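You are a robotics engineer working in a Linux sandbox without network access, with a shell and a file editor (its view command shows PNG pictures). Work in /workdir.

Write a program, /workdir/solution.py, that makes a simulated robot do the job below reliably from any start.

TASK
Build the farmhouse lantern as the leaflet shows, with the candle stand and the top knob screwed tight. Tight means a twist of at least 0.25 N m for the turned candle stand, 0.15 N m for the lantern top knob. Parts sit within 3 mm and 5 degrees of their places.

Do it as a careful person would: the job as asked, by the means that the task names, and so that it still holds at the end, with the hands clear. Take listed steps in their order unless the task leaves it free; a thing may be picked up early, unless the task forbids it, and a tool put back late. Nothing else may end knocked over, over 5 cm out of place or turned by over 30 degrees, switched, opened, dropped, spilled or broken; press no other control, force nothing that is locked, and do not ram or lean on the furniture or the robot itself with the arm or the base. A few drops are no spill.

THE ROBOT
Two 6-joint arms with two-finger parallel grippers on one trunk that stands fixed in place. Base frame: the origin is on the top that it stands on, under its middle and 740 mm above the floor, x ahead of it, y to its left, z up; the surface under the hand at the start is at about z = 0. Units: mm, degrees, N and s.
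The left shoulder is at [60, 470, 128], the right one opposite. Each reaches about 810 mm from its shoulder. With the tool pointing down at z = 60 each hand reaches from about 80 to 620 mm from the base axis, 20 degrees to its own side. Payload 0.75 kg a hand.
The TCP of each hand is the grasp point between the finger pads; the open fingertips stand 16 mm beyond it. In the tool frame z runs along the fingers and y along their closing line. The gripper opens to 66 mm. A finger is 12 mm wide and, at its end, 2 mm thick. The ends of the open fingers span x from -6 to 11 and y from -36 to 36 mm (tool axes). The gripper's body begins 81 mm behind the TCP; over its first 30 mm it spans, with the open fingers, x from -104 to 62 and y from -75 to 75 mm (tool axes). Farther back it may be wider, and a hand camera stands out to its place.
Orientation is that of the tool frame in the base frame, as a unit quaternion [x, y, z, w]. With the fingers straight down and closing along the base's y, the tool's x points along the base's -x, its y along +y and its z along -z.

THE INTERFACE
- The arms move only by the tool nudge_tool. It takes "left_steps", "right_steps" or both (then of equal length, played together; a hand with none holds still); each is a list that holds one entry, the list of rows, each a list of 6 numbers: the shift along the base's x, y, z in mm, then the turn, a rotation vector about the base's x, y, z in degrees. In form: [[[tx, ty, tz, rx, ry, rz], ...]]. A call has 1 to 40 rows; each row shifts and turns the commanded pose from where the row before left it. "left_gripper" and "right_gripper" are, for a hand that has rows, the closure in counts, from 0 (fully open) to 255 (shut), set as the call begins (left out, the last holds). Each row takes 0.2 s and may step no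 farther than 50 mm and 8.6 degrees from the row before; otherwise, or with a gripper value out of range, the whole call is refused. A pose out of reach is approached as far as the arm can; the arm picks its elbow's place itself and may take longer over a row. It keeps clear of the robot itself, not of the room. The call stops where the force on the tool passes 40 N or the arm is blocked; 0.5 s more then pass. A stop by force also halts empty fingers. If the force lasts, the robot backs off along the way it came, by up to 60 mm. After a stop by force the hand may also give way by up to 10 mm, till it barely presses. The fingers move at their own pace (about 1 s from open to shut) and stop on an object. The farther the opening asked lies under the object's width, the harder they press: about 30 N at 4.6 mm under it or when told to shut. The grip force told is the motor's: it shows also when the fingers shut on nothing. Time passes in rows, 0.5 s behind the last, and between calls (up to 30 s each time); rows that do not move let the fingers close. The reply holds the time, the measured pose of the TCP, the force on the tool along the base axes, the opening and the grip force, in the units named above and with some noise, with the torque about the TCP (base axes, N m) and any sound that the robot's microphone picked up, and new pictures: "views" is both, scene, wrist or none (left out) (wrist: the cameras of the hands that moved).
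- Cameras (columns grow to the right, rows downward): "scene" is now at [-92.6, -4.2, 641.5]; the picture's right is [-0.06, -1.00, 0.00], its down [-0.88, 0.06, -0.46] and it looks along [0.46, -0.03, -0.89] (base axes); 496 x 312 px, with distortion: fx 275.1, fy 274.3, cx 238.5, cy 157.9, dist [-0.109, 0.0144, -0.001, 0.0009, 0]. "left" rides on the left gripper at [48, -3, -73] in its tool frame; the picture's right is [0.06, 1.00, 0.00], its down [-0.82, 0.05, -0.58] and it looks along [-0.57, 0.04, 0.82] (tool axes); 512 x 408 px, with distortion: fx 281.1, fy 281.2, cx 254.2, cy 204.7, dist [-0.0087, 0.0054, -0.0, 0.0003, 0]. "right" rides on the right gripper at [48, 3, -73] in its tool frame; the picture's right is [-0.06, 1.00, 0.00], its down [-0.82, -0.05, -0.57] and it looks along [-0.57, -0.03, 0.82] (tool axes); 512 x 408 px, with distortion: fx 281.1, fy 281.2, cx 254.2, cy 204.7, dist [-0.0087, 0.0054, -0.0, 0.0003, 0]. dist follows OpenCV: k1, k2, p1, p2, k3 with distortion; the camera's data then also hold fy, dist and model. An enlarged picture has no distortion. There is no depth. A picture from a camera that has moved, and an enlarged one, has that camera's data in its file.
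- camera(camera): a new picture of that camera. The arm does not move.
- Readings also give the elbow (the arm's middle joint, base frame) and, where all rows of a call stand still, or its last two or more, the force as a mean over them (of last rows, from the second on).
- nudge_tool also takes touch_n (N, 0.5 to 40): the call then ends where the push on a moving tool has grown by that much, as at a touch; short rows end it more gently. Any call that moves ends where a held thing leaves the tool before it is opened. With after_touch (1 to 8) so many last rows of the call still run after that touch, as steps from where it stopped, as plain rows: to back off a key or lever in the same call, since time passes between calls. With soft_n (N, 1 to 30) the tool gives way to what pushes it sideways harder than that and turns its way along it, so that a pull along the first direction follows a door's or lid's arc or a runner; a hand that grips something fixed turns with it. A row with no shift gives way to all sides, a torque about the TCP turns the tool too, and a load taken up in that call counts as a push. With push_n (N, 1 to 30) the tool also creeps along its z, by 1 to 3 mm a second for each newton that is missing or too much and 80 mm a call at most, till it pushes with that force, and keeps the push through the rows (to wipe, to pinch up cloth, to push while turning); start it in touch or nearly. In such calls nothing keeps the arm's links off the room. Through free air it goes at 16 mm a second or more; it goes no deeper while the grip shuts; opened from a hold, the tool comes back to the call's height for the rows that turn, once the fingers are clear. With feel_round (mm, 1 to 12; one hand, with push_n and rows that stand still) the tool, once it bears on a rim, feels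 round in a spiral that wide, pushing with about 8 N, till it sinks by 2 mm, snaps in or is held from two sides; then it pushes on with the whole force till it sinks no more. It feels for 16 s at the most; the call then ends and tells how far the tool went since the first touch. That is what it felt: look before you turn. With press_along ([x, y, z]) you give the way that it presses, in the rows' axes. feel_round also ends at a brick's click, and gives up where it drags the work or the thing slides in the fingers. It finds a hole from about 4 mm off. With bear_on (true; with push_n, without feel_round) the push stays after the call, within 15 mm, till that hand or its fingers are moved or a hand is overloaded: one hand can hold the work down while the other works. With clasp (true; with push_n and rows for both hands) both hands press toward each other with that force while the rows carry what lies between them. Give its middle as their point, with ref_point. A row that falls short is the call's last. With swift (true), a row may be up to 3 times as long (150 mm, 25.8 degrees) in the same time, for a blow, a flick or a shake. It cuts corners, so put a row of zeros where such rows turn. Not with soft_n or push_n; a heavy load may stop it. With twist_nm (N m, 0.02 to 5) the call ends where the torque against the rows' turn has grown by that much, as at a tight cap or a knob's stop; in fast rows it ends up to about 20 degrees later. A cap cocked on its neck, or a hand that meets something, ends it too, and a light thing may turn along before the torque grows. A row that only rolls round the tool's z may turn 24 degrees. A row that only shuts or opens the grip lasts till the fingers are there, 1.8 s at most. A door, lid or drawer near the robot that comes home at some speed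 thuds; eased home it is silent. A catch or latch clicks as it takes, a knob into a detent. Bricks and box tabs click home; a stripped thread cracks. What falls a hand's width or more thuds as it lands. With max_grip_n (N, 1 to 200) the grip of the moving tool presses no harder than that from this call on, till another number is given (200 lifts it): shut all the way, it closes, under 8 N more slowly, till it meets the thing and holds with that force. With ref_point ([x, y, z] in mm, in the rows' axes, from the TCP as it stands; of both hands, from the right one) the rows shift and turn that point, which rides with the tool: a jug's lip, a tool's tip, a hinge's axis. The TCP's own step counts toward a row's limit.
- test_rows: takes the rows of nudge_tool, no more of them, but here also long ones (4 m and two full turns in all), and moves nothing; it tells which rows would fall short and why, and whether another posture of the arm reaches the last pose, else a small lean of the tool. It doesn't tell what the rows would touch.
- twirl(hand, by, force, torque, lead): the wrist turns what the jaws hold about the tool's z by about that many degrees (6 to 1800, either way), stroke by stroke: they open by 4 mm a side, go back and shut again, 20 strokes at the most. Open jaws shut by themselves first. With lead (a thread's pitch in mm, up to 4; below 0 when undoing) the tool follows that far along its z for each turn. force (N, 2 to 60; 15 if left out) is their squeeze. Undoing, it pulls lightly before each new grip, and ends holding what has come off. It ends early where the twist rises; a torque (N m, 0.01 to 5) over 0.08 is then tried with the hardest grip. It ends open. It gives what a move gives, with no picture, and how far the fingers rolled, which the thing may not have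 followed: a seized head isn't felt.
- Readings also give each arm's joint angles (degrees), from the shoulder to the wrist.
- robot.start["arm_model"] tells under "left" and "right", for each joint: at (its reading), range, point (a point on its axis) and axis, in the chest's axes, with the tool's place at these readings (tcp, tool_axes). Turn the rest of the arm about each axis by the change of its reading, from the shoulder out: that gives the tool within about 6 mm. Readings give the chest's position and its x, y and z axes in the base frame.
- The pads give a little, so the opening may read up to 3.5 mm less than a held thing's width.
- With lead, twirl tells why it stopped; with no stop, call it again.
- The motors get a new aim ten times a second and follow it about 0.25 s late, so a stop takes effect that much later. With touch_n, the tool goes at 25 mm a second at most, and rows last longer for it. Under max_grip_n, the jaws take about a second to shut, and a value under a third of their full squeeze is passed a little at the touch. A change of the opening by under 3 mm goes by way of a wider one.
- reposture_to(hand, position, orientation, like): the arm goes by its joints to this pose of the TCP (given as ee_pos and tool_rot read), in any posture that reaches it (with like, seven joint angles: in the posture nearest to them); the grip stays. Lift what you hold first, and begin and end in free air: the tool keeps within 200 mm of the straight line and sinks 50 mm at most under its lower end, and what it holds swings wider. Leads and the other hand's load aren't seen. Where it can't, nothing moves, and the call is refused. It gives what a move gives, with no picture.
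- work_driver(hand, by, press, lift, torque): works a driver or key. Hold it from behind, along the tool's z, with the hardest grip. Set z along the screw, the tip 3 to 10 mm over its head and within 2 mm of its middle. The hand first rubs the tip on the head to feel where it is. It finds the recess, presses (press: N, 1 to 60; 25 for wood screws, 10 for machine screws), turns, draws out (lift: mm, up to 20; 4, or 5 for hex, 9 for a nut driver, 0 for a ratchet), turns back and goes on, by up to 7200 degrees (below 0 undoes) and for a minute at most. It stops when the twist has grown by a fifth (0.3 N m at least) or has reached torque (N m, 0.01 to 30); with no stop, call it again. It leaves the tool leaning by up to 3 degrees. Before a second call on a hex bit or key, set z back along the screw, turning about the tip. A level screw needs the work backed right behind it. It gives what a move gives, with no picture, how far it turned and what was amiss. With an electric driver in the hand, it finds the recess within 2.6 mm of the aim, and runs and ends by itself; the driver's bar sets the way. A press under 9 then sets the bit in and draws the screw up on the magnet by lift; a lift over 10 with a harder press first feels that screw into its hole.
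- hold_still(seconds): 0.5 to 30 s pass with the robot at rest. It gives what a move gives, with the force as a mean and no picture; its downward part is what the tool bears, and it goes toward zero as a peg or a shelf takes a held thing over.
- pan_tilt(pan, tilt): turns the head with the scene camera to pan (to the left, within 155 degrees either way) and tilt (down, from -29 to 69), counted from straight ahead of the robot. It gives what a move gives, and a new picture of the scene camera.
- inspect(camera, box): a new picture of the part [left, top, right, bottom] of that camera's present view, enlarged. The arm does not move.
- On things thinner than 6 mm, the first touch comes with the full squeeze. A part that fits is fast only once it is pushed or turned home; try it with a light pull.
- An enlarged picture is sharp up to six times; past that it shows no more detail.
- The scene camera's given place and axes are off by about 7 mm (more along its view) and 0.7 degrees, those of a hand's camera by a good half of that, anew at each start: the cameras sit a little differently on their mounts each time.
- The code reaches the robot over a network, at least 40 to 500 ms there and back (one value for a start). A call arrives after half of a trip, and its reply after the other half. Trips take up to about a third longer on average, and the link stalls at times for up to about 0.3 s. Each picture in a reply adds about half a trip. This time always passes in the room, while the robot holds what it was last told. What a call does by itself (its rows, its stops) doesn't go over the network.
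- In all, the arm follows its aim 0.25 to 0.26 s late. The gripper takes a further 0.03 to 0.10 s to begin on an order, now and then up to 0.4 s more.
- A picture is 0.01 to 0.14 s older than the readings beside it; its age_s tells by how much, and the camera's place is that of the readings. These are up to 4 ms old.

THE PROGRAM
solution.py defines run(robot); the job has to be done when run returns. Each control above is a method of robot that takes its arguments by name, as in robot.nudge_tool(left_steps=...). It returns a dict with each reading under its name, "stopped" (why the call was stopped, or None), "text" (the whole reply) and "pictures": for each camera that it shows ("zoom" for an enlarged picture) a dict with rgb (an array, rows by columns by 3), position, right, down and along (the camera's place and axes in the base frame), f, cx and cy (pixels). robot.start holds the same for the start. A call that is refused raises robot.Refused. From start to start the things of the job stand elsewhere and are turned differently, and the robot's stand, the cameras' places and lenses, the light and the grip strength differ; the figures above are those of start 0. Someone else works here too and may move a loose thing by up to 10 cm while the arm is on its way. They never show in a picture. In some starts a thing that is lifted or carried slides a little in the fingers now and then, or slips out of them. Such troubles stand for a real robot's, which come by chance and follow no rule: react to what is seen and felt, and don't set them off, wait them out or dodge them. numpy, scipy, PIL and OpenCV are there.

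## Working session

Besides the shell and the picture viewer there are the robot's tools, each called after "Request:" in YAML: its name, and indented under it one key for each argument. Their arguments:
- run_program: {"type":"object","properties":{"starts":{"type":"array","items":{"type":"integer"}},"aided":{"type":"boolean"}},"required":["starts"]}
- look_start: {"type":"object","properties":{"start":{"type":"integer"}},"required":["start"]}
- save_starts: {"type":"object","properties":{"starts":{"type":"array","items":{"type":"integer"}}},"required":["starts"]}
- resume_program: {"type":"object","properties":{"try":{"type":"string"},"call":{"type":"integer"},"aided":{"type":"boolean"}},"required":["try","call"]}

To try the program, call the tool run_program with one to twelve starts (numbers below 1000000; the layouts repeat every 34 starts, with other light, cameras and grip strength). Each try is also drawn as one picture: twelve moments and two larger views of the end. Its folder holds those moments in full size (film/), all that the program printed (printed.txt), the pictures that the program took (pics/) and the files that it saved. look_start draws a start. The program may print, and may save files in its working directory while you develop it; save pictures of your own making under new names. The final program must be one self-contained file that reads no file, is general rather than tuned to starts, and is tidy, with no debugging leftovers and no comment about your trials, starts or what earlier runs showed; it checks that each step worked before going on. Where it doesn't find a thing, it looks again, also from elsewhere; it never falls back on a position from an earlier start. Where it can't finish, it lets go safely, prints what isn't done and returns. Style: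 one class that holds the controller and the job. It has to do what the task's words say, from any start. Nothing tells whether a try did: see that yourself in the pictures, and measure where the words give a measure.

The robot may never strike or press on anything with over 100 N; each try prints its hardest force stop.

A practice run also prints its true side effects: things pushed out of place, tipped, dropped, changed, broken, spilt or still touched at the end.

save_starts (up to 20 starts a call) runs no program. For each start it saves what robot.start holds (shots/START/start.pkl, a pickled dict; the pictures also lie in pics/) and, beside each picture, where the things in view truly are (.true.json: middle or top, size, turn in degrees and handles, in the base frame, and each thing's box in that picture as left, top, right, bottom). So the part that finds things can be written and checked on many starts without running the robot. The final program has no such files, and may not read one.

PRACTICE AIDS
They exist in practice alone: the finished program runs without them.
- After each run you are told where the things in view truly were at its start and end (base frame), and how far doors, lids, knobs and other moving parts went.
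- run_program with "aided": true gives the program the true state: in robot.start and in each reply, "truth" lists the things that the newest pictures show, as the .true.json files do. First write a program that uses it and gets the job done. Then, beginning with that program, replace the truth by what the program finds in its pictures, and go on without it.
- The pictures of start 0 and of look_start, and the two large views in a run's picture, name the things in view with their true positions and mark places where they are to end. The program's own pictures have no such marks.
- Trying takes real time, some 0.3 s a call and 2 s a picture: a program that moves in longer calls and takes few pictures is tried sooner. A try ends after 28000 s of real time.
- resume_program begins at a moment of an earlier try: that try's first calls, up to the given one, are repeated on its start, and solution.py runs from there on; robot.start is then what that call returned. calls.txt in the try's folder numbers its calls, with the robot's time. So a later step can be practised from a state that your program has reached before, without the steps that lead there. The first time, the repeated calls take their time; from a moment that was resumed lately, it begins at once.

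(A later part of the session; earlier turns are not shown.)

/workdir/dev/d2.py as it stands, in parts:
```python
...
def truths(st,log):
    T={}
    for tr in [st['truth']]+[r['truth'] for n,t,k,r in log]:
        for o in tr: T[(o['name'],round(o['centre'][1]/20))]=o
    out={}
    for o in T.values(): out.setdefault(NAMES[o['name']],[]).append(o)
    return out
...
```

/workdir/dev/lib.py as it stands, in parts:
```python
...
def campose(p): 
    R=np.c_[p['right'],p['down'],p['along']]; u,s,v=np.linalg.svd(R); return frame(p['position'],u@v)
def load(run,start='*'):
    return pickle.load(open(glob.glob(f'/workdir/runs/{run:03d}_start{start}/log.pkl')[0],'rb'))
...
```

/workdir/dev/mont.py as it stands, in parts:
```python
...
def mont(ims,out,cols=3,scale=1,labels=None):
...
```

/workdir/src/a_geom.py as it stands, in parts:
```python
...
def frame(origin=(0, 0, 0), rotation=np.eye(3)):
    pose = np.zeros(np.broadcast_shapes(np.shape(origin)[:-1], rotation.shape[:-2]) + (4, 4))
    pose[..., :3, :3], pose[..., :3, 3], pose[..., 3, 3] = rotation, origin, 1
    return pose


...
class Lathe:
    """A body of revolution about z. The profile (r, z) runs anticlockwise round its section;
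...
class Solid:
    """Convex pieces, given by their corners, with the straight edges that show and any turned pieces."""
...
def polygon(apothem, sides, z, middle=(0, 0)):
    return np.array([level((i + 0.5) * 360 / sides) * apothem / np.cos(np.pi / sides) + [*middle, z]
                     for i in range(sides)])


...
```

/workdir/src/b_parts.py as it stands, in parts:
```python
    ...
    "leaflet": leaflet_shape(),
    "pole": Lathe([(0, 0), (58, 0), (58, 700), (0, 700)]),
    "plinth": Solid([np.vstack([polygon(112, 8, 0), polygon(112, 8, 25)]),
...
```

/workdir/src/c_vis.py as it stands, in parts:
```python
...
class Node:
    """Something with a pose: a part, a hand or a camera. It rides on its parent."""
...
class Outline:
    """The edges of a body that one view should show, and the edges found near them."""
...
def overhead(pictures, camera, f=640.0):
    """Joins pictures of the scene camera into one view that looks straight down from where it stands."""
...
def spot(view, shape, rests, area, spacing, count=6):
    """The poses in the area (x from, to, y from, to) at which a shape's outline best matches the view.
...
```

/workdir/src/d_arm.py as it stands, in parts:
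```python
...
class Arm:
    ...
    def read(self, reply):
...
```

```bash
cd /workdir && cat src/e_job.py
```

```text
# ---------------------------------------------------------------- the job

PAD = np.array([3.5, 0, 10.0])  # the place between the fingertips at which parts are held
LYING = np.array([[0.0, 0, 1], [-1, 0, 0], [0, -1, 0]])
TABLE = (0, 700, -660, 700)
FIXED = 0.01
ON_TABLE = [30, 30, FIXED, FIXED, FIXED, 10]
SCENE_SPREAD = [7, 7, 15, 0.7, 0.7, 0.7]
HAND_SPREAD = [2, 2, 2, 0.3, 0.3, 0.3]
# log red / green and log green / blue, as they are when the lantern's floor has the first pair
TINTS = {"floor": (0.23, 0.21), "ring": (-0.24, 0.46), "bead": (0.18, 0.31), "stand": (0.01, 0.03), "knob": (0.03, 0.03),
         "roof": (-0.04, -0.04), "block": (0.2, 0.17), "votive": (0.1, 0.22)}


class Mishap(Exception):
    """A step did not go as planned."""


class LanternBuilder:
    """Holds the robot, all that is known of the things on the table, and the steps of the job."""

    def __init__(self, robot):
        self.robot = robot
        self.left, self.right = self.arms = [Arm(name, robot.start) for name in ("left", "right")]
        self.scene = self.scene_lens = self.floor = None
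        self.fixtures = [Node("pole", frame(), SHAPES["pole"])]
        self.fixtures += [Node("plinth", frame(arm.shoulder * [1, 1, 0]), SHAPES["plinth"]) for arm in self.arms]
        self.trays, self.ribs, self.parts, self.casts = [], [], {}, {}
        self.random = np.random.default_rng(0)

    @property
    def bodies(self):
        return self.fixtures + self.trays + self.ribs + list(self.parts.values())

    # ------------------------------------------------------------ moving

    def call(self, control, **arguments):
        reply = getattr(self.robot, control)(**arguments)
        if "left_ee_pos" in reply:
            for arm in self.arms:
                arm.read(reply)
        return reply

    def drive(self, paths, opening=None, pressing=False, **options):
        """Plays a path of postures for each arm. An arm that is pressing keeps its aim where it falls short."""
        rows = {arm: arm.rows(path) for arm, path in paths.items()}
        count = max(map(len, rows.values()))
        rows = np.array([np.vstack([own, np.zeros((count - len(own), 6))]) for own in rows.values()])
        shares = np.maximum(np.linalg.norm(rows[..., :3], axis=2) / 49, np.linalg.norm(rows[..., 3:], axis=2) / 8.5)
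        shares = shares.max(axis=0).astype(int) + 1
        rows = np.repeat(rows / shares[:, None], shares, axis=1)
        if opening is not None:
            options.update({f"{arm.name}_gripper": int(np.clip(255 - opening * 255 / 66, 0, 255)) for arm in paths})
        for first in range(0, rows.shape[1], 40):
            steps = {f"{arm.name}_steps": [own[first:first + 40].tolist()] for arm, own in zip(paths, rows)}
            stopped = self.call("nudge_tool", **steps, **options)["stopped"]
            if stopped:
                break
        for arm, path in paths.items():
            arm.aim = path[-1] if pressing and not stopped else arm.joints
        return stopped

    def glide(self, arm, pose, speed=0.6, **options):
        """Moves the hand straight to a pose."""
        corners = arm.line(arm.pose_at(arm.aim), pose)
        if not np.isfinite(corners).all() or np.abs(np.diff(corners, axis=0)).max() > 45:
            raise Mishap(f"the {arm.name} hand cannot go straight there")
        return self.drive({arm: arm.paced(corners, speed)}, **options)

    def settle(self, arm, pose, within, point=PAD):
        """Brings the hand to a pose in free air, and corrects till a point that rides on it is within (mm) sideways."""
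        for _ in range(6):
            if self.glide(arm, pose):
                raise Mishap(f"the {arm.name} hand met something")
            miss = apply(arm.hand.pose, point) - apply(pose, point)
            if np.hypot(miss[0], miss[1]) < within and abs(miss[2]) < 1.2:
                break

    def grip(self, arm, opening):
        """Sets the fingers and waits till they are there."""
        rows = int(abs(arm.opening - opening) / 14) + 3
        self.call("nudge_tool", **{f"{arm.name}_steps": [[[0.0] * 6] * rows],
                                   f"{arm.name}_gripper": int(np.clip(255 - opening * 255 / 66, 0, 255))})

    def gaps(self, arm, joints, opening, carrying=False, without=()):
        """The narrowest gap between the arm and anything else at each posture."""
        points, spare = arm.body_points(joints, opening, carrying)
        gaps = np.minimum((points[..., 2] - spare).min(axis=1), SIGHT)
        low, high = points.min(axis=1), points.max(axis=1)
        for body in self.bodies:
            if body is arm.load or body in without:
                continue
            corners = apply(body.pose, body.shape.corners)
            start, end = corners.min(axis=0) - 2 * SIGHT, corners.max(axis=0) + 2 * SIGHT
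            near = np.flatnonzero(((high > start) & (low < end)).all(axis=1) & (gaps > 0))
            posture, point = np.nonzero(((points[near] > start) & (points[near] < end)).all(axis=2))
            if len(point):
                distances = body.shape.distance(apply(inverse(body.pose), points[near[posture], point]))
                np.minimum.at(gaps, near[posture], distances - spare[point])
        return gaps

    def costs(self, arm, stages, opening, without=()):
        """How good each of a stack of manoeuvres is; stages holds a stack of poses for each of their stages."""
        joints = arm.joints_for(np.array(stages))
        costs = arm.strain(joints).max(axis=0)
        costs[np.abs(np.diff(joints, axis=0)).max(axis=(0, -1), initial=0) > 70] = np.inf
        gaps = np.full(costs.shape, float(SIGHT))
        for stage in joints:
            open_ = np.flatnonzero(np.isfinite(costs) & (gaps > 1))
            for part in np.array_split(open_, len(open_) // 200 + 1):
                if len(part):
                    gaps.flat[part] = np.minimum(gaps.flat[part], self.gaps(
                        arm, stage.reshape(-1, 6)[part], opening, without=without))
        return np.where(gaps > 1, costs + (np.maximum(10 - gaps, 0) / 4) ** 2, np.inf)

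    def route(self, arm, goal, opening):
        """Corners of a free way from the present posture to the goal, by way of random postures where needed."""
        ends = np.array([arm.aim, goal])
        end_gaps, end_places = self.gaps(arm, ends, opening, True), arm.pose_at(ends)[:, :3, 3]

        def free(start, end):
            joints = np.linspace(start, end, int(np.abs(end - start).max() / 2) + 2)
            away = np.linalg.norm(arm.pose_at(joints)[:, None, :3, 3] - end_places, axis=2)
            needed = np.minimum((np.minimum(end_gaps, 8) - 2 + 0.12 * away).min(axis=1), 20)
            return (self.gaps(arm, joints, opening, True) >= needed).all()

        if free(*ends):
            return ends
        for spread in (0.5, 1.0, 1.5):
            between = ends[0] + self.random.random((120, 1)) * (ends[1] - ends[0]) - [0, 15 * spread, 0, 0, 0, 0]
            between += self.random.normal(size=(120, 6)) * [20, 20, 20, 20, 20, 15] * spread
            between = between[arm.strain(between) < 6]
            nodes = np.vstack([ends, between[self.gaps(arm, between, opening, True) > 22]])
            lengths = np.linalg.norm((nodes[:, None] - nodes) * [1.5, 1.5, 1.2, 0.6, 0.6, 0.4], axis=2) + 10
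            tested = np.zeros(lengths.shape, bool)
            for _ in range(120):
                previous, way = dijkstra(lengths, indices=1, return_predecessors=True)[1], [0]
                while way[-1] != 1 and previous[way[-1]] >= 0:
                    way.append(previous[way[-1]])
                for a, b in zip(way, way[1:]):
                    if not tested[a, b] and not free(nodes[a], nodes[b]):
                        lengths[a, b] = lengths[b, a] = 0
                        break
                    tested[a, b] = tested[b, a] = True
                else:
                    if way[-1] == 1:
                        return nodes[way]
                    break
        raise Mishap(f"no free way for the {arm.name} arm")

    def travel(self, arm, goal, opening=None):
        """Takes an arm to a posture, clear of everything. The other arm makes room first."""
        other = self.arms[arm is self.left]
        if goal is not arm.home and np.abs(other.joints - other.home).max() > 10:
            self.travel(other, other.home)
        corners = self.route(arm, goal, max(arm.opening, opening or 0))
        if self.drive({arm: arm.paced(corners, 0.8 if arm.load else 1.0)}, opening):
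            raise Mishap(f"the {arm.name} arm met something on its way")

    # ------------------------------------------------------------ looking

    def picture(self, camera, points, margin=12.0):
        """An enlarged view of those of the points that the camera can see."""
        wide = {arm.camera: arm.lens for arm in self.arms}.get(camera, self.scene_lens)
        size, local = np.array(wide["rgb"].shape[1::-1]), apply(inverse(camera.pose), points)
        depth = np.maximum(local[:, 2:], 20)
        slopes = np.clip(local[:, :2] / depth, -1.1, 1.1)
        squared = (slopes ** 2).sum(axis=1, keepdims=True)
        pixels = slopes * (1 + wide["dist"][0] * squared + wide["dist"][1] * squared ** 2) * wide["f"] + [wide["cx"], wide["cy"]]
        spare = margin * wide["f"] / depth
        low, high = np.clip((pixels - spare).min(axis=0), 0, size), np.clip((pixels + spare).max(axis=0), 0, size)
        half = size / 2 * max(((high - low) / size).max(), 1 / 6)
        middle = np.clip((low + high) / 2, half, size - half)
        reply = self.call("inspect", camera=camera.name, box=np.r_[middle - half, middle + half].round(1).tolist())
        return View(reply["pictures"]["zoom"], camera)

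    def picture_of(self, camera, bodies, margin=12.0):
        return self.picture(camera, np.vstack([apply(body.pose, body.shape.corners) for body in bodies]), margin)

    def fit(self, pairs, free, **options):
        """Fits outlines, with all known things and both hands in the way."""
        return fit(pairs, free, self.bodies + [arm.hand for arm in self.arms], **options)

    def tiles(self):
        boxes = [[left, top, left + 145, top + 91] for top in (30, 105, 180) for left in (0, 117, 234, 351)]
        return [self.call("inspect", camera="scene", box=tile)["pictures"]["zoom"] for tile in boxes]

    def ground(self, place):
        """The height of what a thing at this place stands on."""
        inside = [(np.abs(apply(inverse(tray.pose), place)[:2]) < [150, 130]).all() for tray in self.trays]
        return TRAY_BED if any(inside) else 0.0

    def tint(self, view, body):
        colours = view.rgb[view.silhouette(body)]
        return -np.diff(np.log(np.median(colours, axis=0) + 1.0)) if len(colours) else np.zeros(2)

    def likeness(self, outline):
        """How well a fitted outline and the colour within it match the body, from 0 to about 0.4."""
        view, body = outline.view, outline.body
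        score = outline.strength * min(1.0, len(outline.points) / 30)
        if body.name in TINTS and view.camera.name in self.casts:
            off = np.linalg.norm(self.tint(view, body) - self.casts[view.camera.name] - TINTS[body.name])
            score *= 1.3 if body.name == "ring" and off < 0.2 else 1 / (1 + (off / 0.2) ** 4)
        return score

    def find(self, name, view, rests, area, spacing, rough=None, widths=(2.5, 1.2, 0.6)):
        """The likeliest place of a thing that lies on the table or in a tray, and its likeness."""
        best = (0.0, None)
        for pose in spot(rough or view, SHAPES[name], rests, area, spacing):
            body = Node(name, pose, SHAPES[name])
            if not rough:
                middle = apply(pose, body.shape.middle)
                body.pose = shifted(pose, (view.camera.place - middle) * self.ground(middle) / (view.camera.place - middle)[2])
            outline = fit([(view, body)], {body: ON_TABLE}, self.bodies, widths=widths)[0]
            best = max(best, (self.likeness(outline), body), key=lambda item: item[0])
        return best

    def survey(self):
        """Finds everything on the table, and with it the true place of the scene camera."""
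        self.drive({arm: arm.paced([arm.aim, arm.home], 1.0) for arm in self.arms}, 66)
        self.scene_lens = self.call("pan_tilt", pan=0, tilt=58)["pictures"]["scene"]
        self.scene = Node("scene", camera_pose(self.scene_lens))
        tiles = self.tiles()
        view, rough = overhead(tiles, self.scene), overhead(tiles, self.scene, 260.0)

        def turned(angles):
            return frame(rotation=rot_z(np.array(angles, float)))

        def take(name, rests, area, spacing, least, **options):
            likeness, body = self.find(name, view, rests, area, spacing, **options)
            if likeness < least:
                return []
            if name != "tray":
                view.blank(body)
                rough.blank(body)
            return [body]

        pose = spot(rough, SHAPES["floor"], turned(range(0, 90, 5)), (60, 540, -240, 300), 160, 1)[0]
        self.floor = self.parts["floor"] = Node("floor", pose, SHAPES["floor"])
        free = {self.scene: SCENE_SPREAD, self.floor: ON_TABLE}
        if fit([(view, self.floor)], free, widths=(5, 2.5, 1.2, 0.6))[0].support < 0.6:
            raise Mishap("the lantern floor was not found")
        self.casts["scene"] = self.tint(view, self.floor) - TINTS["floor"]
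        for body in self.fixtures[1:] + [self.floor]:
            view.blank(body)
            rough.blank(body)
        coarse = {"rough": rough, "widths": (6, 3, 1.5)}
        self.fixtures += take("leaflet", turned(range(-12, 13, 4)), (460, 620, -200, 280), 80, 0.3, **coarse)
        for area in ((220, 460, 180, 500), (220, 460, -480, -160)):
            self.trays += take("tray", turned(np.arange(-15, 16, 2.5)), area, 160, 0.2, **coarse)
        for _ in range(4):
            self.ribs += take("rib", shifted(turned(range(-12, 13, 2)) @ frame(rotation=LYING), 8 * UP),
                              (120, 360, 100, 580), 120, 0.25)
        known = [self.floor] + self.trays + self.ribs
        free = {self.scene: SCENE_SPREAD, **{body: ON_TABLE for body in known}}
        fit([(view, body) for body in known], free, widths=(3, 2, 1.2, 0.6, 0.35))
        for name in ("stand", "roof", "block", "votive", "dish", "chimney", "ring", "knob", "bead"):
            rests, spacing = (turned(np.arange(0, 90, 7.5)), 140) if name == "block" else (turned([0]), 70)
            self.parts.update({name: body for body in take(name, rests, TABLE, spacing, 0.15)})
        return view

    def look_at_floor(self):
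        """Measures the floor anew with the scene camera and tells how far it has moved."""
        before = self.floor.place
        view = self.picture_of(self.scene, [self.floor])
        if self.fit([(view, self.floor)], {self.floor: ON_TABLE}, reach=6)[0].support < 0.5:
            view = self.picture_of(self.scene, [self.floor], 110)
            x, y, _ = before
            rests = frame(rotation=rot_z(np.arange(-45, 45, 3.0)) @ self.floor.pose[:3, :3])
            self.floor.pose = spot(view, self.floor.shape, rests, (x - 120, x + 120, y - 120, y + 120), 60, 1)[0]
            self.fit([(view, self.floor)], {self.floor: ON_TABLE}, widths=(5, 2.5, 1.2))
            view = self.picture_of(self.scene, [self.floor])
            if self.fit([(view, self.floor)], {self.floor: ON_TABLE}, reach=6)[0].support < 0.4:
                raise Mishap("the lantern floor is out of sight")
        return np.linalg.norm(self.floor.place - before)

    # ------------------------------------------------------------ calibrating

    def calibrate_cameras(self):
        """Finds where each hand's camera sits from the edges of the fingers in its pictures."""
        pairs = {arm: [] for arm in self.arms}
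        for opening in (66, 20):
            self.drive({arm: [arm.aim] * 4 for arm in self.arms}, opening)
            for arm in self.arms:
                fingers = Node("fingers", np.eye(4), finger_edges(arm.opening), arm.hand)
                pairs[arm].append((self.picture(arm.camera, apply(arm.hand.pose, fingers.shape.lines[:, 1]), 30), fingers))
        for arm in self.arms:
            fit(pairs[arm], {arm.camera: [3, 3, 3, 0.3, 0.3, 0.3]}, reach=9)

    def viewpoints(self, arm, count):
        """Postures, as unlike each other as may be, in which the hand's camera looks at the floor."""
        heading, elevation, roll, distance = np.array(list(itertools.product(
            heading_of(self.floor.place - arm.shoulder) + np.arange(-60, 61, 30), (35, 50, 65, 80),
            (-100, -50, 0, 50, 100), (240, 310)))).T
        axes = tool(heading, 90 - elevation, roll) @ rot_y(25)
        poses = frame(self.floor.place - tool(heading, 90 - elevation)[..., 2] * distance[:, None]
                      - axes @ arm.camera.local[:3, 3], axes)
        joints = arm.joints_for(poses)
        joints = joints[arm.strain(joints) < 2]
        joints = joints[self.gaps(arm, joints, 66) >= SIGHT - 1]
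        chosen = [joints[np.abs(joints - joints.mean(axis=0)).sum(axis=1).argmin()]]
        while len(chosen) < count:
            unlike = np.linalg.norm((joints[:, None] - chosen) * [2, 2, 2, 1, 1, 0.4], axis=2).min(axis=1)
            chosen.append(joints[unlike.argmax()])
        ordered = [chosen.pop(0)]
        while chosen:
            ordered.append(chosen.pop(int(np.abs(np.array(chosen) - ordered[-1]).max(axis=1).argmin())))
        return ordered

    def sight_floor(self, arm):
        """The hand's true pose, from a picture of the floor; None where that does not show it well."""
        view, reckoned = self.picture_of(arm.camera, [self.floor], 45), arm.hand.pose
        best = (0.6, None)
        for angle in (0, 4, -4, 8, -8):
            arm.hand.pose = frame(self.floor.place, rot_z(angle)) @ shifted(reckoned, -self.floor.place)
            free = {arm.hand: [10, 10, 10, 3, 3, 3]}
            self.fit([(view, self.floor)], free, reach=45, widths=(8, 5, 3))
            support = self.fit([(view, self.floor)], free, reach=8)[0].support
            if support > best[0]:
                best = (support, arm.hand.pose)
                self.casts[arm.name] = self.tint(view, self.floor) - TINTS["floor"]
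            if support > 0.72:
                break
        arm.hand.pose = reckoned
        return best[1]

    def solve_errors(self, sightings):
        """Fits the errors of both arms to pairs of readings and true poses."""
        def misses(values):
            terms = [((values.reshape(2, -1) - Arm.ERRORS) / Arm.ERROR_SPREAD).ravel(), (values[12:14] - values[27:29]) * 2]
            for arm, errors in zip(self.arms, values.reshape(2, -1)):
                arm.errors = errors.copy()
                for joints, true in sightings[arm]:
                    floor = frame(apply(inverse(true), self.floor.place))
                    terms.append(step_between(true @ floor, arm.pose_at(joints) @ floor) / [0.7, 0.7, 0.7, 0.25, 0.25, 0.25])
            return np.concatenate(terms)

        result = least_squares(misses, np.r_[self.left.errors, self.right.errors], loss="soft_l1", f_scale=2, diff_step=None)
        return misses(result.x)

    def calibrate_arms(self):
        """Learns how the hands' true poses differ from the readings."""
        sightings = {arm: [] for arm in self.arms}
        for arm in self.arms:
            for _ in range(3):
                sightings[arm] = []
                for joints in self.viewpoints(arm, 7):
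                    self.travel(arm, joints, 66)
                    true = self.sight_floor(arm)
                    if true is not None:
                        sightings[arm].append((arm.joints, true))
                        self.solve_errors(sightings)
                self.travel(arm, arm.home)
                if self.look_at_floor() < 1.5 and len(sightings[arm]) >= 5:
                    break
            else:
                raise Mishap(f"the {arm.name} arm could not be calibrated")
        return sightings
```

```bash
cd /workdir && cat dev/lib.py dev/t1.py dev/d2.py dev/d3.py solution.py
```

```text
import os
os.environ["OMP_NUM_THREADS"]=os.environ["OPENBLAS_NUM_THREADS"]="1"
import glob,pickle,sys
for _f in sorted(glob.glob('/workdir/src/[a-e]_*.py')): exec(compile(open(_f).read(),_f,'exec'))
from mont import mont
np.set_printoptions(precision=2,suppress=True,linewidth=170)
def campose(p): 
    R=np.c_[p['right'],p['down'],p['along']]; u,s,v=np.linalg.svd(R); return frame(p['position'],u@v)
def load(run,start='*'):
    return pickle.load(open(glob.glob(f'/workdir/runs/{run:03d}_start{start}/log.pkl')[0],'rb'))
def tagged(log,tag):
    return [r for n,t,k,r in log if t==tag and r['pictures']][0]
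def mkview(r,cam=None):
    p=list(r['pictures'].values())[0]; return View(p,cam or Node('cam',campose(p)))
def draw(view,outs,k=1,gam=1):
    im=cv2.resize(view.rgb,None,fx=k,fy=k,interpolation=cv2.INTER_CUBIC)
    if gam!=1: im=(255*(im/255.)**gam).astype(np.uint8)
    for o in outs:
        if o.view is not view or not len(o.points): continue
        px=view.project(apply(o.body.pose,o.points))[0]
        w=o.misses(.5)[1] if o.found is not None else np.ones(len(px))
        for (u,v),ww in zip((px+.5)*k-.5,w): cv2.circle(im,(int(u*16),int(v*16)),14,(0,255,0) if ww>.3 else (255,0,0),-1,cv2.LINE_AA,4)
    return im
def shapefit(make,p0,sig,items,rounds=(1.5,1,.6,.4,.3,.3),verbose=True):
    "items: (view, body, free). Refits the shape's parameters along with the poses."
    p0=np.array(p0,float); p=p0.copy(); sig=np.broadcast_to(np.array(sig,float),p.shape); act=np.flatnonzero(sig>0)
    def edges_like(ref,shape,eye):
        def cp(a,b):
            for k in('ring','ring_angle','side','side_share','line','share'):
                if hasattr(a,k): setattr(b,k,getattr(a,k))
            for x,y in zip(getattr(a,'turned',[]),getattr(b,'turned',[])): cp(x,y)
        cp(ref,shape); return shape.edges(eye)[0]
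    for w in rounds:
        sh=make(p); alts=[make(p+np.eye(len(p))[j]*.02) for j in act]; outs=[]
        n=len(act)+6*len(items); A=np.zeros((n,n)); b=np.zeros(n)
        A[range(len(act)),range(len(act))]=1/sig[act]**2; b[:len(act)]=-(p-p0)[act]/sig[act]**2
        for i,(v,body,fr) in enumerate(items):
            body.shape=sh; o=fit([(v,body)],{body:fr},widths=(w,))[0]; o=Outline(v,body); o.search(2*w); outs.append(o)
            m,wt=o.misses(w); P,ways=o.gradients(); eye=apply(inverse(body.pose),v.camera.place); J=np.zeros((len(m),n))
            for j,a in enumerate(alts): J[:,j]=((edges_like(sh,a,eye)[o.index]-o.points)@body.pose[:3,:3].T*ways).sum(1)/.02
            s=len(act)+6*i; J[:,s:s+6]=np.c_[ways,np.radians(np.cross(P-body.place,ways))]
            wt=wt/(.15**2+(.5/o.scale)**2)*.3; A+=(J.T*wt)@J; b+=J.T@(wt*m); A[range(s,s+6),range(s,s+6)]+=1/np.array(fr,float)**2
        d=np.linalg.solve(A,b); p[act]+=d[:len(act)]
        for i,(v,body,fr) in enumerate(items): body.pose=stepped(body.pose,d[len(act)+6*i:][:6])
    sd=np.zeros(len(p)); sd[act]=np.sqrt(np.diag(np.linalg.inv(A)))[:len(act)]
    outs=[]
    for v,body,fr in items: body.shape=make(p); outs+=fit([(v,body)],{body:fr},widths=(.35,))
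    if verbose: print(p,'\n sd',sd,'\n support',[round(o.support,2) for o in outs])
    return p,outs
def undist(p):
    if 'dist' not in p: return p
    K=np.array([[p['f'],0,p['cx']],[0,p['fy'],p['cy']],[0,0,1]]); K2=K.copy(); K2[1,1]=p['f']
    q=dict(p); q['rgb']=cv2.undistort(p['rgb'],K,np.array(p['dist']),None,K2); return q
def toolpose(r,h): return frame(r[h+'_ee_pos'],Rotation.from_quat(r[h+'_tool_rot']).as_matrix())
def mount(r,h): return inverse(toolpose(r,h))@campose(r['pictures'][h])
class Lines:
    def __init__(s,sh): s.edges=sh.edges
    def hides(s,P,e): return np.zeros(len(P),bool)
from d4 import *
class Replay:
    def __init__(s,st,log): s.start=st; s.log=log; s.t=[r for n,t,k,r in log if t=='tile']
    def nudge_tool(s,**k): return s.log[1][3]
    def pan_tilt(s,**k): return s.log[2][3]
    def inspect(s,**k): return s.t.pop(0)
for k in map(int,sys.argv[1:]):
    st,log=load(8,k); T=truths(st,log); b=LanternBuilder(Replay(st,log)); t=time.time(); sc=[]
    f0=b.find
    def f(*a,**kw): r=f0(*a,**kw); sc.append('%s %.2f'%(a[0][:3],r[0])); return r
    b.find=f; v=b.survey(); off=b.floor.place-truepose('floor',T['floor'][0])[:3,3]
    print(k,'%.0fs'%(time.time()-t),' '.join(sc)); print('   ',off.round(0),' '.join('%s %.0f'%(x.name[:3],min(np.linalg.norm(x.place-off-truepose(x.name,o)[:3,3]) for o in T[x.name])) for x in b.bodies if x.name in T))
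    for a in b.arms: t=time.time(); V=b.viewpoints(a,7); print('   ',np.ptp(V,axis=0).round(0),'%.1fs'%(time.time()-t),end='')
    print()
from lib import *
import time
NAMES={'lantern floor':'floor','small glass dish':'dish','flameless votive':'votive','glass chimney':'chimney','lantern rib':'rib','lantern crown block':'block','tin lantern roof':'roof','boxwood ring':'ring','large spacer bead':'bead','turned candle stand':'stand','lantern top knob':'knob','lantern rib tray':'tray','lantern parts tray':'tray','lantern leaflet':'leaflet'}
def truths(st,log):
    T={}
    for tr in [st['truth']]+[r['truth'] for n,t,k,r in log]:
        for o in tr: T[(o['name'],round(o['centre'][1]/20))]=o
    out={}
    for o in T.values(): out.setdefault(NAMES[o['name']],[]).append(o)
    return out
if __name__=='__main__':
  ims=[]
  for k in (4,5,6,8):
    st,log=load(8,k); P=[r['pictures']['zoom'] for n,t,kk,r in log if t=='tile']; T=truths(st,log)
    cam=Node('scene',campose(P[0])); c0=cam.pose; t=time.time(); co=overhead(P,cam,260); v=overhead(P,cam)
    c=spot(co,SHAPES['floor'],frame([0,0,0],rot_z(np.arange(0,90,5))),(60,540,-240,300),160,2)
    fl=Node('floor',c[0],SHAPES['floor']); FR={cam:[7,7,15,.7,.7,.7],fl:[300,300,.01,.01,.01,30]}
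    o=fit([(v,fl)],FR,widths=(5,2.5,1.2,.6,.35)); print(k,time.time()-t,o[0].support,fl.place,heading_of(fl.pose[:3,0]),T['floor'][0]['centre'],T['floor'][0]['yaw'],step_between(c0,cam.pose))
    L=T['leaflet'][0]; lf=Node('l',frame(np.array(L['centre'])*[1,1,0]+rot_z(L['yaw']+90)@[-96,0,0],rot_z(L['yaw']+90)),SHAPES['leaflet']); p0=lf.pose
    full=View(log[-1][3]['pictures']['zoom'],cam)
    o+=fit([(full,lf)],{lf:[10,10,.01,.01,20,2]},widths=(20,10,5,2.5,1.5)); print('   leaflet',step_between(p0,lf.pose),o[-1].support); ims.append(draw(full,o,1.5))
    for tr in T['tray']:
        b=Node('t',frame(np.array(tr['centre'])*[1,1,0],rot_z(tr['yaw']+90)),SHAPES['tray']); p0=b.pose; o+=fit([(v,b)],{b:[10,10,.01,.01,.01,3]},reach=15,widths=(2.5,1.5)); print('   tray',step_between(p0,b.pose),o[-1].support)
    if k==8: cv2.imwrite('/workdir/pics/o.png',draw(v,o)[...,::-1])
  mont(ims,'/workdir/pics/m.png',2)
from d2 import *
FLAT=[30,30,.01,.01,.01,10]
LYING=np.array([[0,0,1],[-1,0,0],[0,-1,0.]])
for k in map(int,sys.argv[1:]):
    st,log=load(8,k); P=[r['pictures']['zoom'] for n,t,kk,r in log if t=='tile']; T=truths(st,log)
    cam=Node('scene',campose(P[0])); t=time.time(); co=overhead(P,cam,260); v=overhead(P,cam)
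    c=spot(co,SHAPES['floor'],frame([0,0,0],rot_z(np.arange(0,90,5))),(60,540,-240,300),160,2)
    fl=Node('floor',c[0],SHAPES['floor']); FR={cam:[7,7,15,.7,.7,.7],fl:[300,300,.01,.01,.01,30]}
    O=fit([(v,fl)],FR,widths=(5,2.5,1.2,.6,.35)); off=fl.place-np.array(T['floor'][0]['centre'])*[1,1,0]; print('start',k,off)
    v.blank(fl); co.blank(fl)
    for s in(1,-1):
        b=Node('p',frame([60,470*s,0]),SHAPES['plinth']); v.blank(b); co.blank(b)
    b=Node('p',frame([0,0,0]),Lathe([(0,0),(58,0),(58,60),(0,60)])); v.blank(b)
    def rank(name,view,rests,area,sp,n=5,fr=FLAT,w=(2.5,1.2,.6)):
        t=time.time(); out=[]
        for p in spot(view,SHAPES[name],rests,area,sp,n):
            b=Node(name,p,SHAPES[name]); o=fit([(v,b)],{b:fr},widths=w)[0]
            m=apply(b.pose,SHAPES[name].middle)-off
            e=min([np.hypot(*(m[:2]-x['centre'][:2])) for x in T.get(name,[])]+[999])
            out.append((o.strength,o.support,e,b,o))
        out.sort(key=lambda x:-x[0])
        print('  %-8s %.1fs'%(name,time.time()-t),' | '.join('%.3f %.2f e%3.0f z%.0f'%(a,b,e,n.place[2]) for a,b,e,n,o in out)); return out
    o=rank('leaflet',co,frame([0,0,0],rot_z(np.arange(-8,9,4))),(460,620,-160,240),80,2,w=(8,4,2))[0]; v.blank(o[3]); co.blank(o[3]); O.append(o[4])
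    for ar in((220,460,180,500),(220,460,-480,-160)):
        o=rank('tray',co,frame([0,0,0],rot_z(np.arange(-10,11,2.5))),ar,160,2,w=(5,2.5,1.5))[0]; O.append(o[4])
    out=rank('rib',v,frame([0,0,12],rot_z(np.arange(-10,11,2))@LYING),(120,360,100,580),120,6)
    for o in out[:4]: v.blank(o[3]); O.append(o[4])
    AREA=(0,700,-660,700)
    for name in('stand','roof','block','votive','knob','ring','dish','chimney','bead'):
        rests=frame([0,0,2],rot_z(np.arange(0,90,7.5) if name=='block' else np.zeros(1)))
        o=rank(name,v,rests,AREA,140 if name=='block' else 70,5,[30,30,2,.01,.01,10])[0]; v.blank(o[3]); O.append(o[4])
    cv2.imwrite(f'/workdir/pics/o{k}.png',draw(v,O)[...,::-1])
import sys,os,time
sys.path.insert(0,'/workdir/dev')
from kin import *
def run(robot):
    d=Dev2(robot); d.quiet=1; T={}
    park={h:ik(h,[230,-520*SG[h],330],tool(0,10)) for h in SG}
    for h in SG: d.goq(h,park[h])
    r=d.call('pan_tilt','wide',pan=0,tilt=58)
    for v in (30,105,180):
        for u in (0,117,234,351):
            d.call('inspect','tile',camera='scene',box=[u,v,u+145,v+91])
    d.call('inspect','full',camera='scene',box=[0,0,496,312])
    d.save()
```

```bash
cd /workdir/dev && cat a.txt b.txt && cat d4.py base.py mont.py && cat > t2.py <<'E'
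from d4 import *
st,log=load(8,0); P=[r['pictures']['zoom'] for n,t,kk,r in log if t=='tile']; T=truths(st,log)
cam=Node('scene',campose(P[0])); v=overhead(P,cam); co=overhead(P,cam,260)
pole=Node('pole',frame(),SHAPES['pole'])
print(cam.place)
for p in spot(co,SHAPES['leaflet'],frame(rotation=rot_z(np.arange(-12,13,4.))),(460,620,-200,280),80):
    b=Node('leaflet',p,SHAPES['leaflet']); print(p[:3,3],len(Outline(v,b).points),len(Outline(v,b,[pole]).points),len(Outline(co,b).points))
E
python3 t2.py
```

```text
0 13s lea 0.00 tra 0.42 tra 0.50 rib 0.42 rib 0.37 rib 0.31 rib 0.16 sta 0.34 roo 0.41 blo 0.08 vot 0.10 dis 0.09 chi 0.34 rin 0.00 kno 0.03 bea 0.19
    [ 3. -0.  0.] tra 8 tra 14 rib 3 rib 3 rib 28 flo 0 sta 8 roo 4 chi 5 bea 2
    [ 57.  36.  94. 203.  47. 284.] 0.0s    [ 56.  38.  87. 128.  70. 284.] 0.0s
1 13s lea 0.00 tra 0.47 tra 0.50 rib 0.00 rib 0.00 rib 0.00 rib 0.00 sta 0.11 roo 0.37 blo 0.00 vot 0.35 dis 0.00 chi 0.00 rin 0.29 kno 0.34 bea 0.21
    [-3. -6.  0.] tra 8 tra 7 flo 0 roo 5 vot 3 rin 4 kno 5 bea 5
    [ 58.  38.  88. 158.  71. 284.] 0.0s    [ 56.  45.  90. 129.  67. 284.] 0.0s
4 12s lea 0.00 tra 0.47 tra 0.46 rib 0.41 rib 0.42 rib 0.09 rib 0.09 sta 0.06 roo 0.01 blo 0.00 vot 0.32 dis 0.00 chi 0.31 rin 0.24 kno 0.27 bea 0.00
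    [-6.  3.  0.] tra 3 tra 6 rib 1 rib 0 flo 0 vot 4 chi 2 rin 4 kno 0
    [ 86.  56.  88. 192.  82. 242.] 0.0s    [ 36.  36.  89.  97.  66. 284.] 0.0s
5 16s lea 0.00 tra 0.40 tra 0.49 rib 0.41 rib 0.41 rib 0.36 rib 0.34 sta 0.04 roo 0.00 blo 0.00 vot 0.22 dis 0.08 chi 0.34 rin 0.00 kno 0.12 bea 0.00
    [ 5. -4.  0.] tra 11 tra 9 rib 3 rib 2 rib 4 rib 1 flo 0 vot 646 chi 10
    [ 82.  59.  90. 218.  78. 251.] 0.0s    [ 45.  28.  78. 147.  52. 257.] 0.0s
6 13s lea 0.00 tra 0.49 tra 0.50 rib 0.11 rib 0.11 rib 0.11 rib 0.11 sta 0.12 roo 0.42 blo 0.29 vot 0.10 dis 0.00 chi 0.26 rin 0.22 kno 0.02 bea 0.20
    [ 9. -7.  0.] tra 10 tra 12 flo 0 roo 3 blo 361 chi 2 rin 7 bea 3
    [ 55.  42.  96. 152.  76. 243.] 0.0s    [ 55.  42.  97. 151.  76. 244.] 0.0s
7 12s lea 0.00 tra 0.47 tra 0.44 rib 0.43 rib 0.36 rib 0.39 rib 0.00 sta 0.05 roo 0.01 blo 0.32 vot 0.22 dis 0.00 chi 0.25 rin 0.00 kno 0.12 bea 0.00
    [ 2. -4.  0.] tra 4 tra 12 rib 2 rib 2 rib 2 flo 0 blo 415 vot 878 chi 1
    [ 85.  59.  99. 213.  79. 232.] 0.0s    [ 48.  27.  68. 130.  46. 265.] 0.0s
8 15s lea 0.00 tra 0.45 tra 0.48 rib 0.32 rib 0.40 rib 0.00 rib 0.00 sta 0.13 roo 0.38 blo 0.00 vot 0.21 dis 0.01 chi 0.00 rin 0.28 kno 0.00 bea 0.00
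    [15. -2.  0.] tra 6 tra 2 rib 4 rib 3 flo 0 roo 1 vot 723 rin 2
    [ 62.  43.  91. 192.  50. 284.] 0.0s    [ 54.  25.  57. 194.  27. 287.] 0.0s
11 15s lea 0.00 tra 0.47 tra 0.49 rib 0.42 rib 0.44 rib 0.38 rib 0.09 sta 0.35 roo 0.37 blo 0.02 vot 0.27 dis 0.12 chi 0.35 rin 0.00 kno 0.21 bea 0.00
    [-6.  3.  0.] tra 3 tra 13 rib 1 rib 1 rib 1 flo 0 sta 4 roo 3 vot 487 chi 4 kno 73
    [ 78.  56.  92. 188.  85. 246.] 0.0s    [ 46.  23.  52. 156.  48. 284.] 0.0s
14 16s lea 0.00 tra 0.46 tra 0.49 rib 0.43 rib 0.38 rib 0.36 rib 0.00 sta 0.13 roo 0.38 blo 0.25 vot 0.33 dis 0.00 chi 0.00 rin 0.00 kno 0.27 bea 0.00
    [-3.  6.  0.] tra 2 tra 15 rib 3 rib 2 rib 3 flo 0 roo 9 blo 311 vot 9 kno 5
    [ 89.  66.  89. 139.  79. 261.] 0.0s    [ 41.  24.  62. 127.  33. 284.] 0.0s
from d2 import *
LYING=np.array([[0,0,1],[-1,0,0],[0,-1,0.]])
def truepose(name,o):
    c=np.array(o['centre']); 
    if name=='rib':
        R=rot_z(o['yaw']+90)@LYING; return frame(c*[1,1,0]+[0,0,12]-R@[-28.5,0,100],R)
    if name=='leaflet': return frame(c*[1,1,0]+rot_z(o['yaw']+90)@[-96,0,0],rot_z(o['yaw']+90))
    return frame([c[0],c[1],o['foot_top_z'][0]],rot_z(o['yaw']+(90 if name=='tray' else 0)))
if __name__=='__main__':
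  items=[]; COL={}
  for k in (0,1,4,5,6,7,8,11,14):
    st,log=load(8,k); P=[r['pictures']['zoom'] for n,t,kk,r in log if t=='tile']; T=truths(st,log)
    cam=Node('scene',campose(P[0])); c0=cam.pose; v=overhead(P,cam)
    B=[Node(n,truepose(n,o),SHAPES[n]) for n in T for o in T[n]]
    fl=[b for b in B if b.name=='floor'][0]
    fit([(v,fl)],{cam:[7,7,15,.7,.7,.7]},reach=25,widths=(5,2.5,1.2))
    use=[b for b in B if b.name in('floor','rib','block','roof','stand','dish','votive')]; p0={b:b.pose for b in B}
    FR={b:[1,1,.2,.01,.01,1] for b in use}; FR[cam]=[7,7,15,.7,.7,.7]
    O=fit([(v,b) for b in use],FR,widths=(8,5,2.5,1.2,.6,.35))
    print(k,step_between(c0,cam.pose),' '.join('%s %.1f(%.1f)'%(o.body.name[:3],o.support,np.linalg.norm(o.body.place-p0[o.body][:3,3])) for o in O))
    for b in B:
        if b.name=='tray': items.append((v,b,[1,1,.01,.01,.01,.5]))
    white=np.median(np.vstack([v.rgb[v.silhouette(b,-3)] for b in B if b.name=='rib']).astype(float),axis=0)
    white=np.percentile(np.vstack([v.rgb[v.silhouette(b)] for b in B if b.name=='rib']).astype(float),85,axis=0)
    for b in B: COL.setdefault(b.name,[]).append(np.median(v.rgb[v.silhouette(b)],axis=0)/white)
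    COL.setdefault('table',[]).append(np.median(v.rgb[60:200,250:450].reshape(-1,3),axis=0)/white); COL.setdefault('white',[]).append(white/255)
    if k==5: cv2.imwrite('/workdir/pics/o.png',draw(v,O+[Outline(v,b) for b in B if b not in use])[...,::-1])
  for n,c in COL.items():
    c=np.array(c); f=np.c_[c.mean(1),np.log(c[:,0]/c[:,1]),np.log(c[:,1]/c[:,2])]; print(n.ljust(8),f.mean(0),f.min(0),f.max(0))
  def mk(p):
    lines=[([s*p[0],-115,p[2]],[s*p[0],115,p[2]]) for s in(1,-1)]+[([-135,s*p[1],p[2]],[135,s*p[1],p[2]]) for s in(1,-1)]
    return Solid([box([-1,1],[-1,1],[0,1])],lines,pitch=6)
  shapefit(mk,[154,134,14],[3,3,3],items)
import numpy as np, pickle, os, time
from scipy.spatial.transform import Rotation as Rot
def Rv(v): return Rot.from_rotvec(np.radians(v)).as_matrix()
def rv(R): return np.degrees(Rot.from_matrix(R).as_rotvec())
DOWN=np.diag([-1.,1,-1])
def tool(az=0,tilt=0,roll=0):
    "az: heading of the fingers' lean, tilt from straight down, roll about the tool z"
    return Rv([0,0,az])@Rv([0,-tilt,0])@DOWN@Rv([0,0,roll])
class Dev:
    def __init__(s,robot):
        s.r=robot; s.last=robot.start; s.log=[]; s.cmd={}
        for h in('left','right'): s.cmd[h]=s.pose(h)
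    def pose(s,h):
        return np.array(s.last[h+'_ee_pos'],float),Rot.from_quat(s.last[h+'_tool_rot']).as_matrix()
    def call(s,name,tag='',**k):
        t=time.time()
        r=getattr(s.r,name)(**k)
        if 'left_ee_pos' in r: s.last=r
        s.log.append((name,tag,k,r))
        return r
    def rows(s,a,b,step=25,turn=6):
        d=b[0]-a[0]; w=rv(b[1]@a[1].T)
        n=int(max(1,np.ceil(np.linalg.norm(d)/step),np.ceil(np.linalg.norm(w)/turn)))
        return [list(map(float,np.r_[d,w]/n))]*n
    def go(s,h,p,R=None,step=25,turn=6,grip=None,still=0,tag='',frm='meas',**k):
        a=s.pose(h) if frm=='meas' else s.cmd[h]
        R=a[1] if R is None else R
        rows=s.rows(a,(np.array(p,float),R),step,turn)+[[0.]*6]*still
        if grip is not None: k[h+'_gripper']=int(grip)
        while len(rows)>40:
            s.call('nudge_tool',**{h+'_steps':[rows[:40]]}); rows=rows[40:]
        r=s.call('nudge_tool',tag,**{h+'_steps':[rows]},**k)
        s.cmd[h]=(np.array(p,float),R)
        s.show(h,tag)
        return r
    def show(s,h,tag=''):
        r=s.last; p,R=s.pose(h)
        if tag and not getattr(s,"quiet",0): print(len(s.log),tag,h,'t',r['time_s'],'p',p,'err',(p-s.cmd[h][0]).round(1),rv(R@s.cmd[h][1].T).round(1),'F',r[h+'_contact_force'],'T',r[h+'_torque'],'w',r[h+'_grip_width'],r[h+'_gripper_force'],r['stopped'] or '', '|'.join(l for l in r['text'].split('\n') if not l.startswith(('left','right','time_s','chest','head'))))
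    def zoom(s,cam,pic,P,half,tag=''):
        d=np.array(P,float)-pic['position']; z=d@pic['along']
        x,y=d@pic['right']/z,d@pic['down']/z; k=pic['dist']; r2=x*x+y*y; g=1+k[0]*r2+k[1]*r2*r2
        u=pic['cx']+pic['f']*x*g; v=pic['cy']+pic['f']*y*g; H,W=pic['rgb'].shape[:2]
        hh=half*pic['f']/z; hw=hh*W/H
        u=np.clip(u,hw,W-hw); v=np.clip(v,hh,H-hh)
        return s.call('inspect',tag,camera=cam,box=[float(u-hw),float(v-hh),float(u+hw),float(v+hh)])
    def save(s,name='log.pkl'):
        pickle.dump((s.r.start,s.log),open(name,'wb'))
import sys,pickle,re,numpy as np,cv2
from PIL import Image
def mont(ims,out,cols=3,scale=1,labels=None):
    H=max(i.shape[0] for i in ims);W=max(i.shape[1] for i in ims); rows=(len(ims)+cols-1)//cols
    M=np.zeros((rows*H,cols*W,3),np.uint8)
    for k,im in enumerate(ims):
        im=np.ascontiguousarray(im).copy()
        if im.ndim==2: im=np.dstack([im]*3)
        if labels: cv2.putText(im,labels[k],(4,16),0,.55,(255,255,0),1,cv2.LINE_AA)
        M[k//cols*H:k//cols*H+im.shape[0],k%cols*W:k%cols*W+im.shape[1]]=im
    if scale!=1: M=cv2.resize(M,None,fx=scale,fy=scale,interpolation=cv2.INTER_AREA if scale<1 else cv2.INTER_CUBIC)
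    Image.fromarray(M).save(out)
if __name__=='__main__':
    st,log=pickle.load(open(sys.argv[1]+'/log.pkl','rb')); ims=[];lb=[]
    for i,(n,tag,k,r) in enumerate(log):
        if re.search(sys.argv[2],tag):
            for c,p in r['pictures'].items(): ims.append(p['rgb']);lb.append(f'{i} {tag}')
    mont(ims,'/workdir/pics/m.png',int(sys.argv[3]) if len(sys.argv)>3 else 3,float(sys.argv[4]) if len(sys.argv)>4 else 1,lb)
[-87.    0.1 646.8]
[568.85   6.69   0.  ] 112 0 112
[557.69   2.23   0.  ] 115 0 113
[571.08 177.85   0.  ] 112 0 110
[568.85  59.92   0.  ] 112 0 112
[568.85 -77.77   0.  ] 112 0 112
[544.62  -0.     0.  ] 117 0 117
```

```bash
cd /workdir && ls runs/008_start0 runs/008_start0/film runs/007_start9 | head -50; ls pics; python3 - <<'E'
import sys; sys.path.insert(0,'dev')
from lib import *
st,log=load(8,0)
mont([log[-1][3]['pictures']['zoom']['rgb'],st['pictures']['scene']['rgb']],'pics/m.png',2,1.6)
E
```

```text
runs/007_start9:
calls.txt
film
film.png
lag.pkl
log.pkl
pics
printed.txt
solution.py

runs/008_start0:
calls.txt
film
film.png
log.pkl
pics
printed.txt
solution.py

runs/008_start0/film:
00_0s.png
01_0s.png
02_5s.png
03_5s.png
04_5s.png
05_5s.png
06_11s.png
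07_11s.png
08_11s.png
09_11s.png
10_11s.png
11_11s.png
all.png
leaf.png
m.png
o.png
o0.png
o1.png
o11.png
o14.png
o4.png
o5.png
o6.png
o7.png
o8.png
st4.png
st8.png
```

View /workdir/pics/m.png

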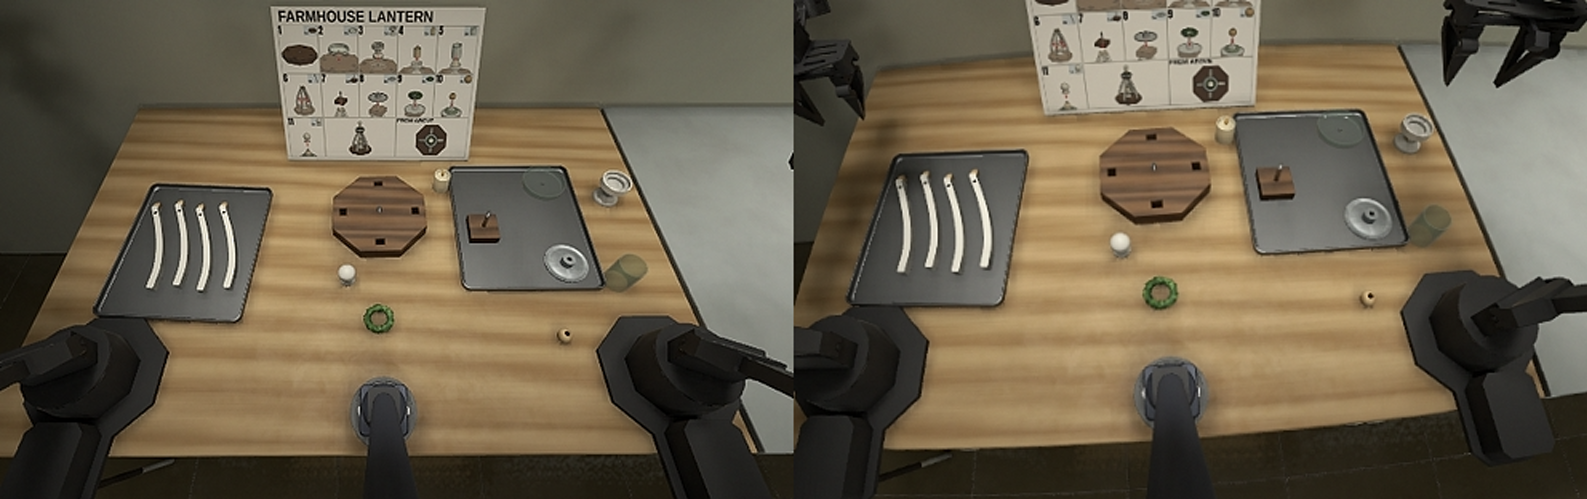

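```bash
cd /workdir && python3 - <<'E'
import re
s=open('src/b_parts.py').read()
s=s.replace('''"pole": Lathe([(0, 0), (58, 0), (58, 700), (0, 700)]),''','''"pole": Solid([np.vstack([polygon(56, 8, 0), polygon(56, 8, 20)]),
                   np.vstack([polygon(36, 8, 0), polygon(30, 8, 560, (-125, 0))])]),''')
open('src/b_parts.py','w').write(s)
E
cd dev; (python3 t1.py 0 1 4 5 > a.txt 2>&1 &) ; python3 t1.py 6 7 8 11 14 > b.txt 2>&1; sleep 2; cat a.txt b.txt | grep -v '0.0s'
```

```text
0 14s lea 0.52 tra 0.35 tra 0.42 rib 0.41 rib 0.40 rib 0.39 rib 0.37 sta 0.34 roo 0.41 blo 0.37 vot 0.33 dis 0.27 chi 0.34 rin 0.29 kno 0.28 bea 0.20
    [ 3. -1.  0.] tra 8 tra 13 rib 1 rib 2 rib 2 rib 3 flo 0 sta 8 roo 4 blo 3 vot 4 dis 6 chi 5 rin 4 kno 1 bea 2
1 15s lea 0.52 tra 0.43 tra 0.39 rib 0.44 rib 0.44 rib 0.42 rib 0.40 sta 0.35 roo 0.37 blo 0.37 vot 0.35 dis 0.29 chi 0.28 rin 0.28 kno 0.32 bea 0.21
    [-2. -6.  0.] tra 8 tra 7 rib 5 rib 5 rib 6 rib 7 flo 0 sta 3 roo 5 blo 2 vot 3 dis 2 chi 1 rin 4 kno 5 bea 4
4 15s lea 0.51 tra 0.42 tra 0.45 rib 0.42 rib 0.41 rib 0.40 rib 0.40 sta 0.34 roo 0.41 blo 0.37 vot 0.32 dis 0.28 chi 0.31 rin 0.24 kno 0.28 bea 0.26
    [-6.  3.  0.] lea 2 tra 3 tra 6 rib 1 rib 1 rib 1 rib 1 flo 0 sta 4 roo 3 blo 2 vot 5 dis 2 chi 2 rin 4 kno 0 bea 506
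5 16s lea 0.50 tra 0.37 tra 0.43 rib 0.39 rib 0.39 rib 0.39 rib 0.36 sta 0.34 roo 0.41 blo 0.36 vot 0.33 dis 0.29 chi 0.34 rin 0.23 kno 0.16 bea 0.25
    [ 5. -4.  0.] lea 5 tra 11 tra 9 rib 1 rib 2 rib 3 rib 4 flo 0 sta 8 roo 7 blo 5 vot 4 dis 5 chi 10 rin 8 kno 671 bea 397
6 15s lea 0.52 tra 0.42 tra 0.39 rib 0.44 rib 0.42 rib 0.43 rib 0.40 sta 0.37 roo 0.41 blo 0.36 vot 0.28 dis 0.29 chi 0.31 rin 0.22 kno 0.32 bea 0.21
    [11. -6.  0.] lea 3 tra 8 tra 14 rib 3 rib 3 rib 3 rib 4 flo 0 sta 5 roo 5 blo 3 vot 362 dis 3 chi 3 rin 8 kno 239 bea 5
    [ 72.  50.  93. 151.  73. 285.] 0.1s    [ 62.  43.  85. 112.  76. 296.] 0.1s
7 14s lea 0.51 tra 0.45 tra 0.41 rib 0.43 rib 0.41 rib 0.41 rib 0.38 sta 0.35 roo 0.38 blo 0.37 vot 0.30 dis 0.29 chi 0.26 rin 0.30 kno 0.27 bea 0.21
    [ 2. -4.  0.] tra 4 tra 12 rib 2 rib 2 rib 2 rib 2 flo 0 sta 3 roo 2 blo 1 vot 3 dis 2 chi 1 rin 2 kno 2 bea 2
8 15s lea 0.51 tra 0.42 tra 0.43 rib 0.44 rib 0.42 rib 0.43 rib 0.38 sta 0.34 roo 0.39 blo 0.36 vot 0.33 dis 0.26 chi 0.33 rin 0.28 kno 0.25 bea 0.17
    [15. -2.  0.] lea 2 tra 6 tra 2 rib 3 rib 4 rib 3 rib 3 flo 0 sta 1 roo 1 blo 2 vot 1 dis 1 chi 1 rin 2 kno 5 bea 2
11 16s lea 0.52 tra 0.45 tra 0.44 rib 0.42 rib 0.41 rib 0.40 rib 0.38 sta 0.34 roo 0.37 blo 0.36 vot 0.35 dis 0.29 chi 0.35 rin 0.31 kno 0.33 bea 0.26
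    [-6.  3.  0.] tra 3 tra 13 rib 1 rib 1 rib 1 rib 1 flo 0 sta 4 roo 3 blo 3 vot 3 dis 3 chi 4 rin 2 kno 1 bea 3
14 13s lea 0.40 tra 0.44 tra 0.44 rib 0.41 rib 0.40 rib 0.40 rib 0.36 sta 0.35 roo 0.37 blo 0.35 vot 0.32 dis 0.30 chi 0.30 rin 0.35 kno 0.27 bea 0.29
    [-3.  6.  0.] lea 6 tra 2 tra 15 rib 2 rib 3 rib 2 rib 3 flo 0 sta 4 roo 9 blo 3 vot 9 dis 6 chi 4 rin 3 kno 5 bea 6
```

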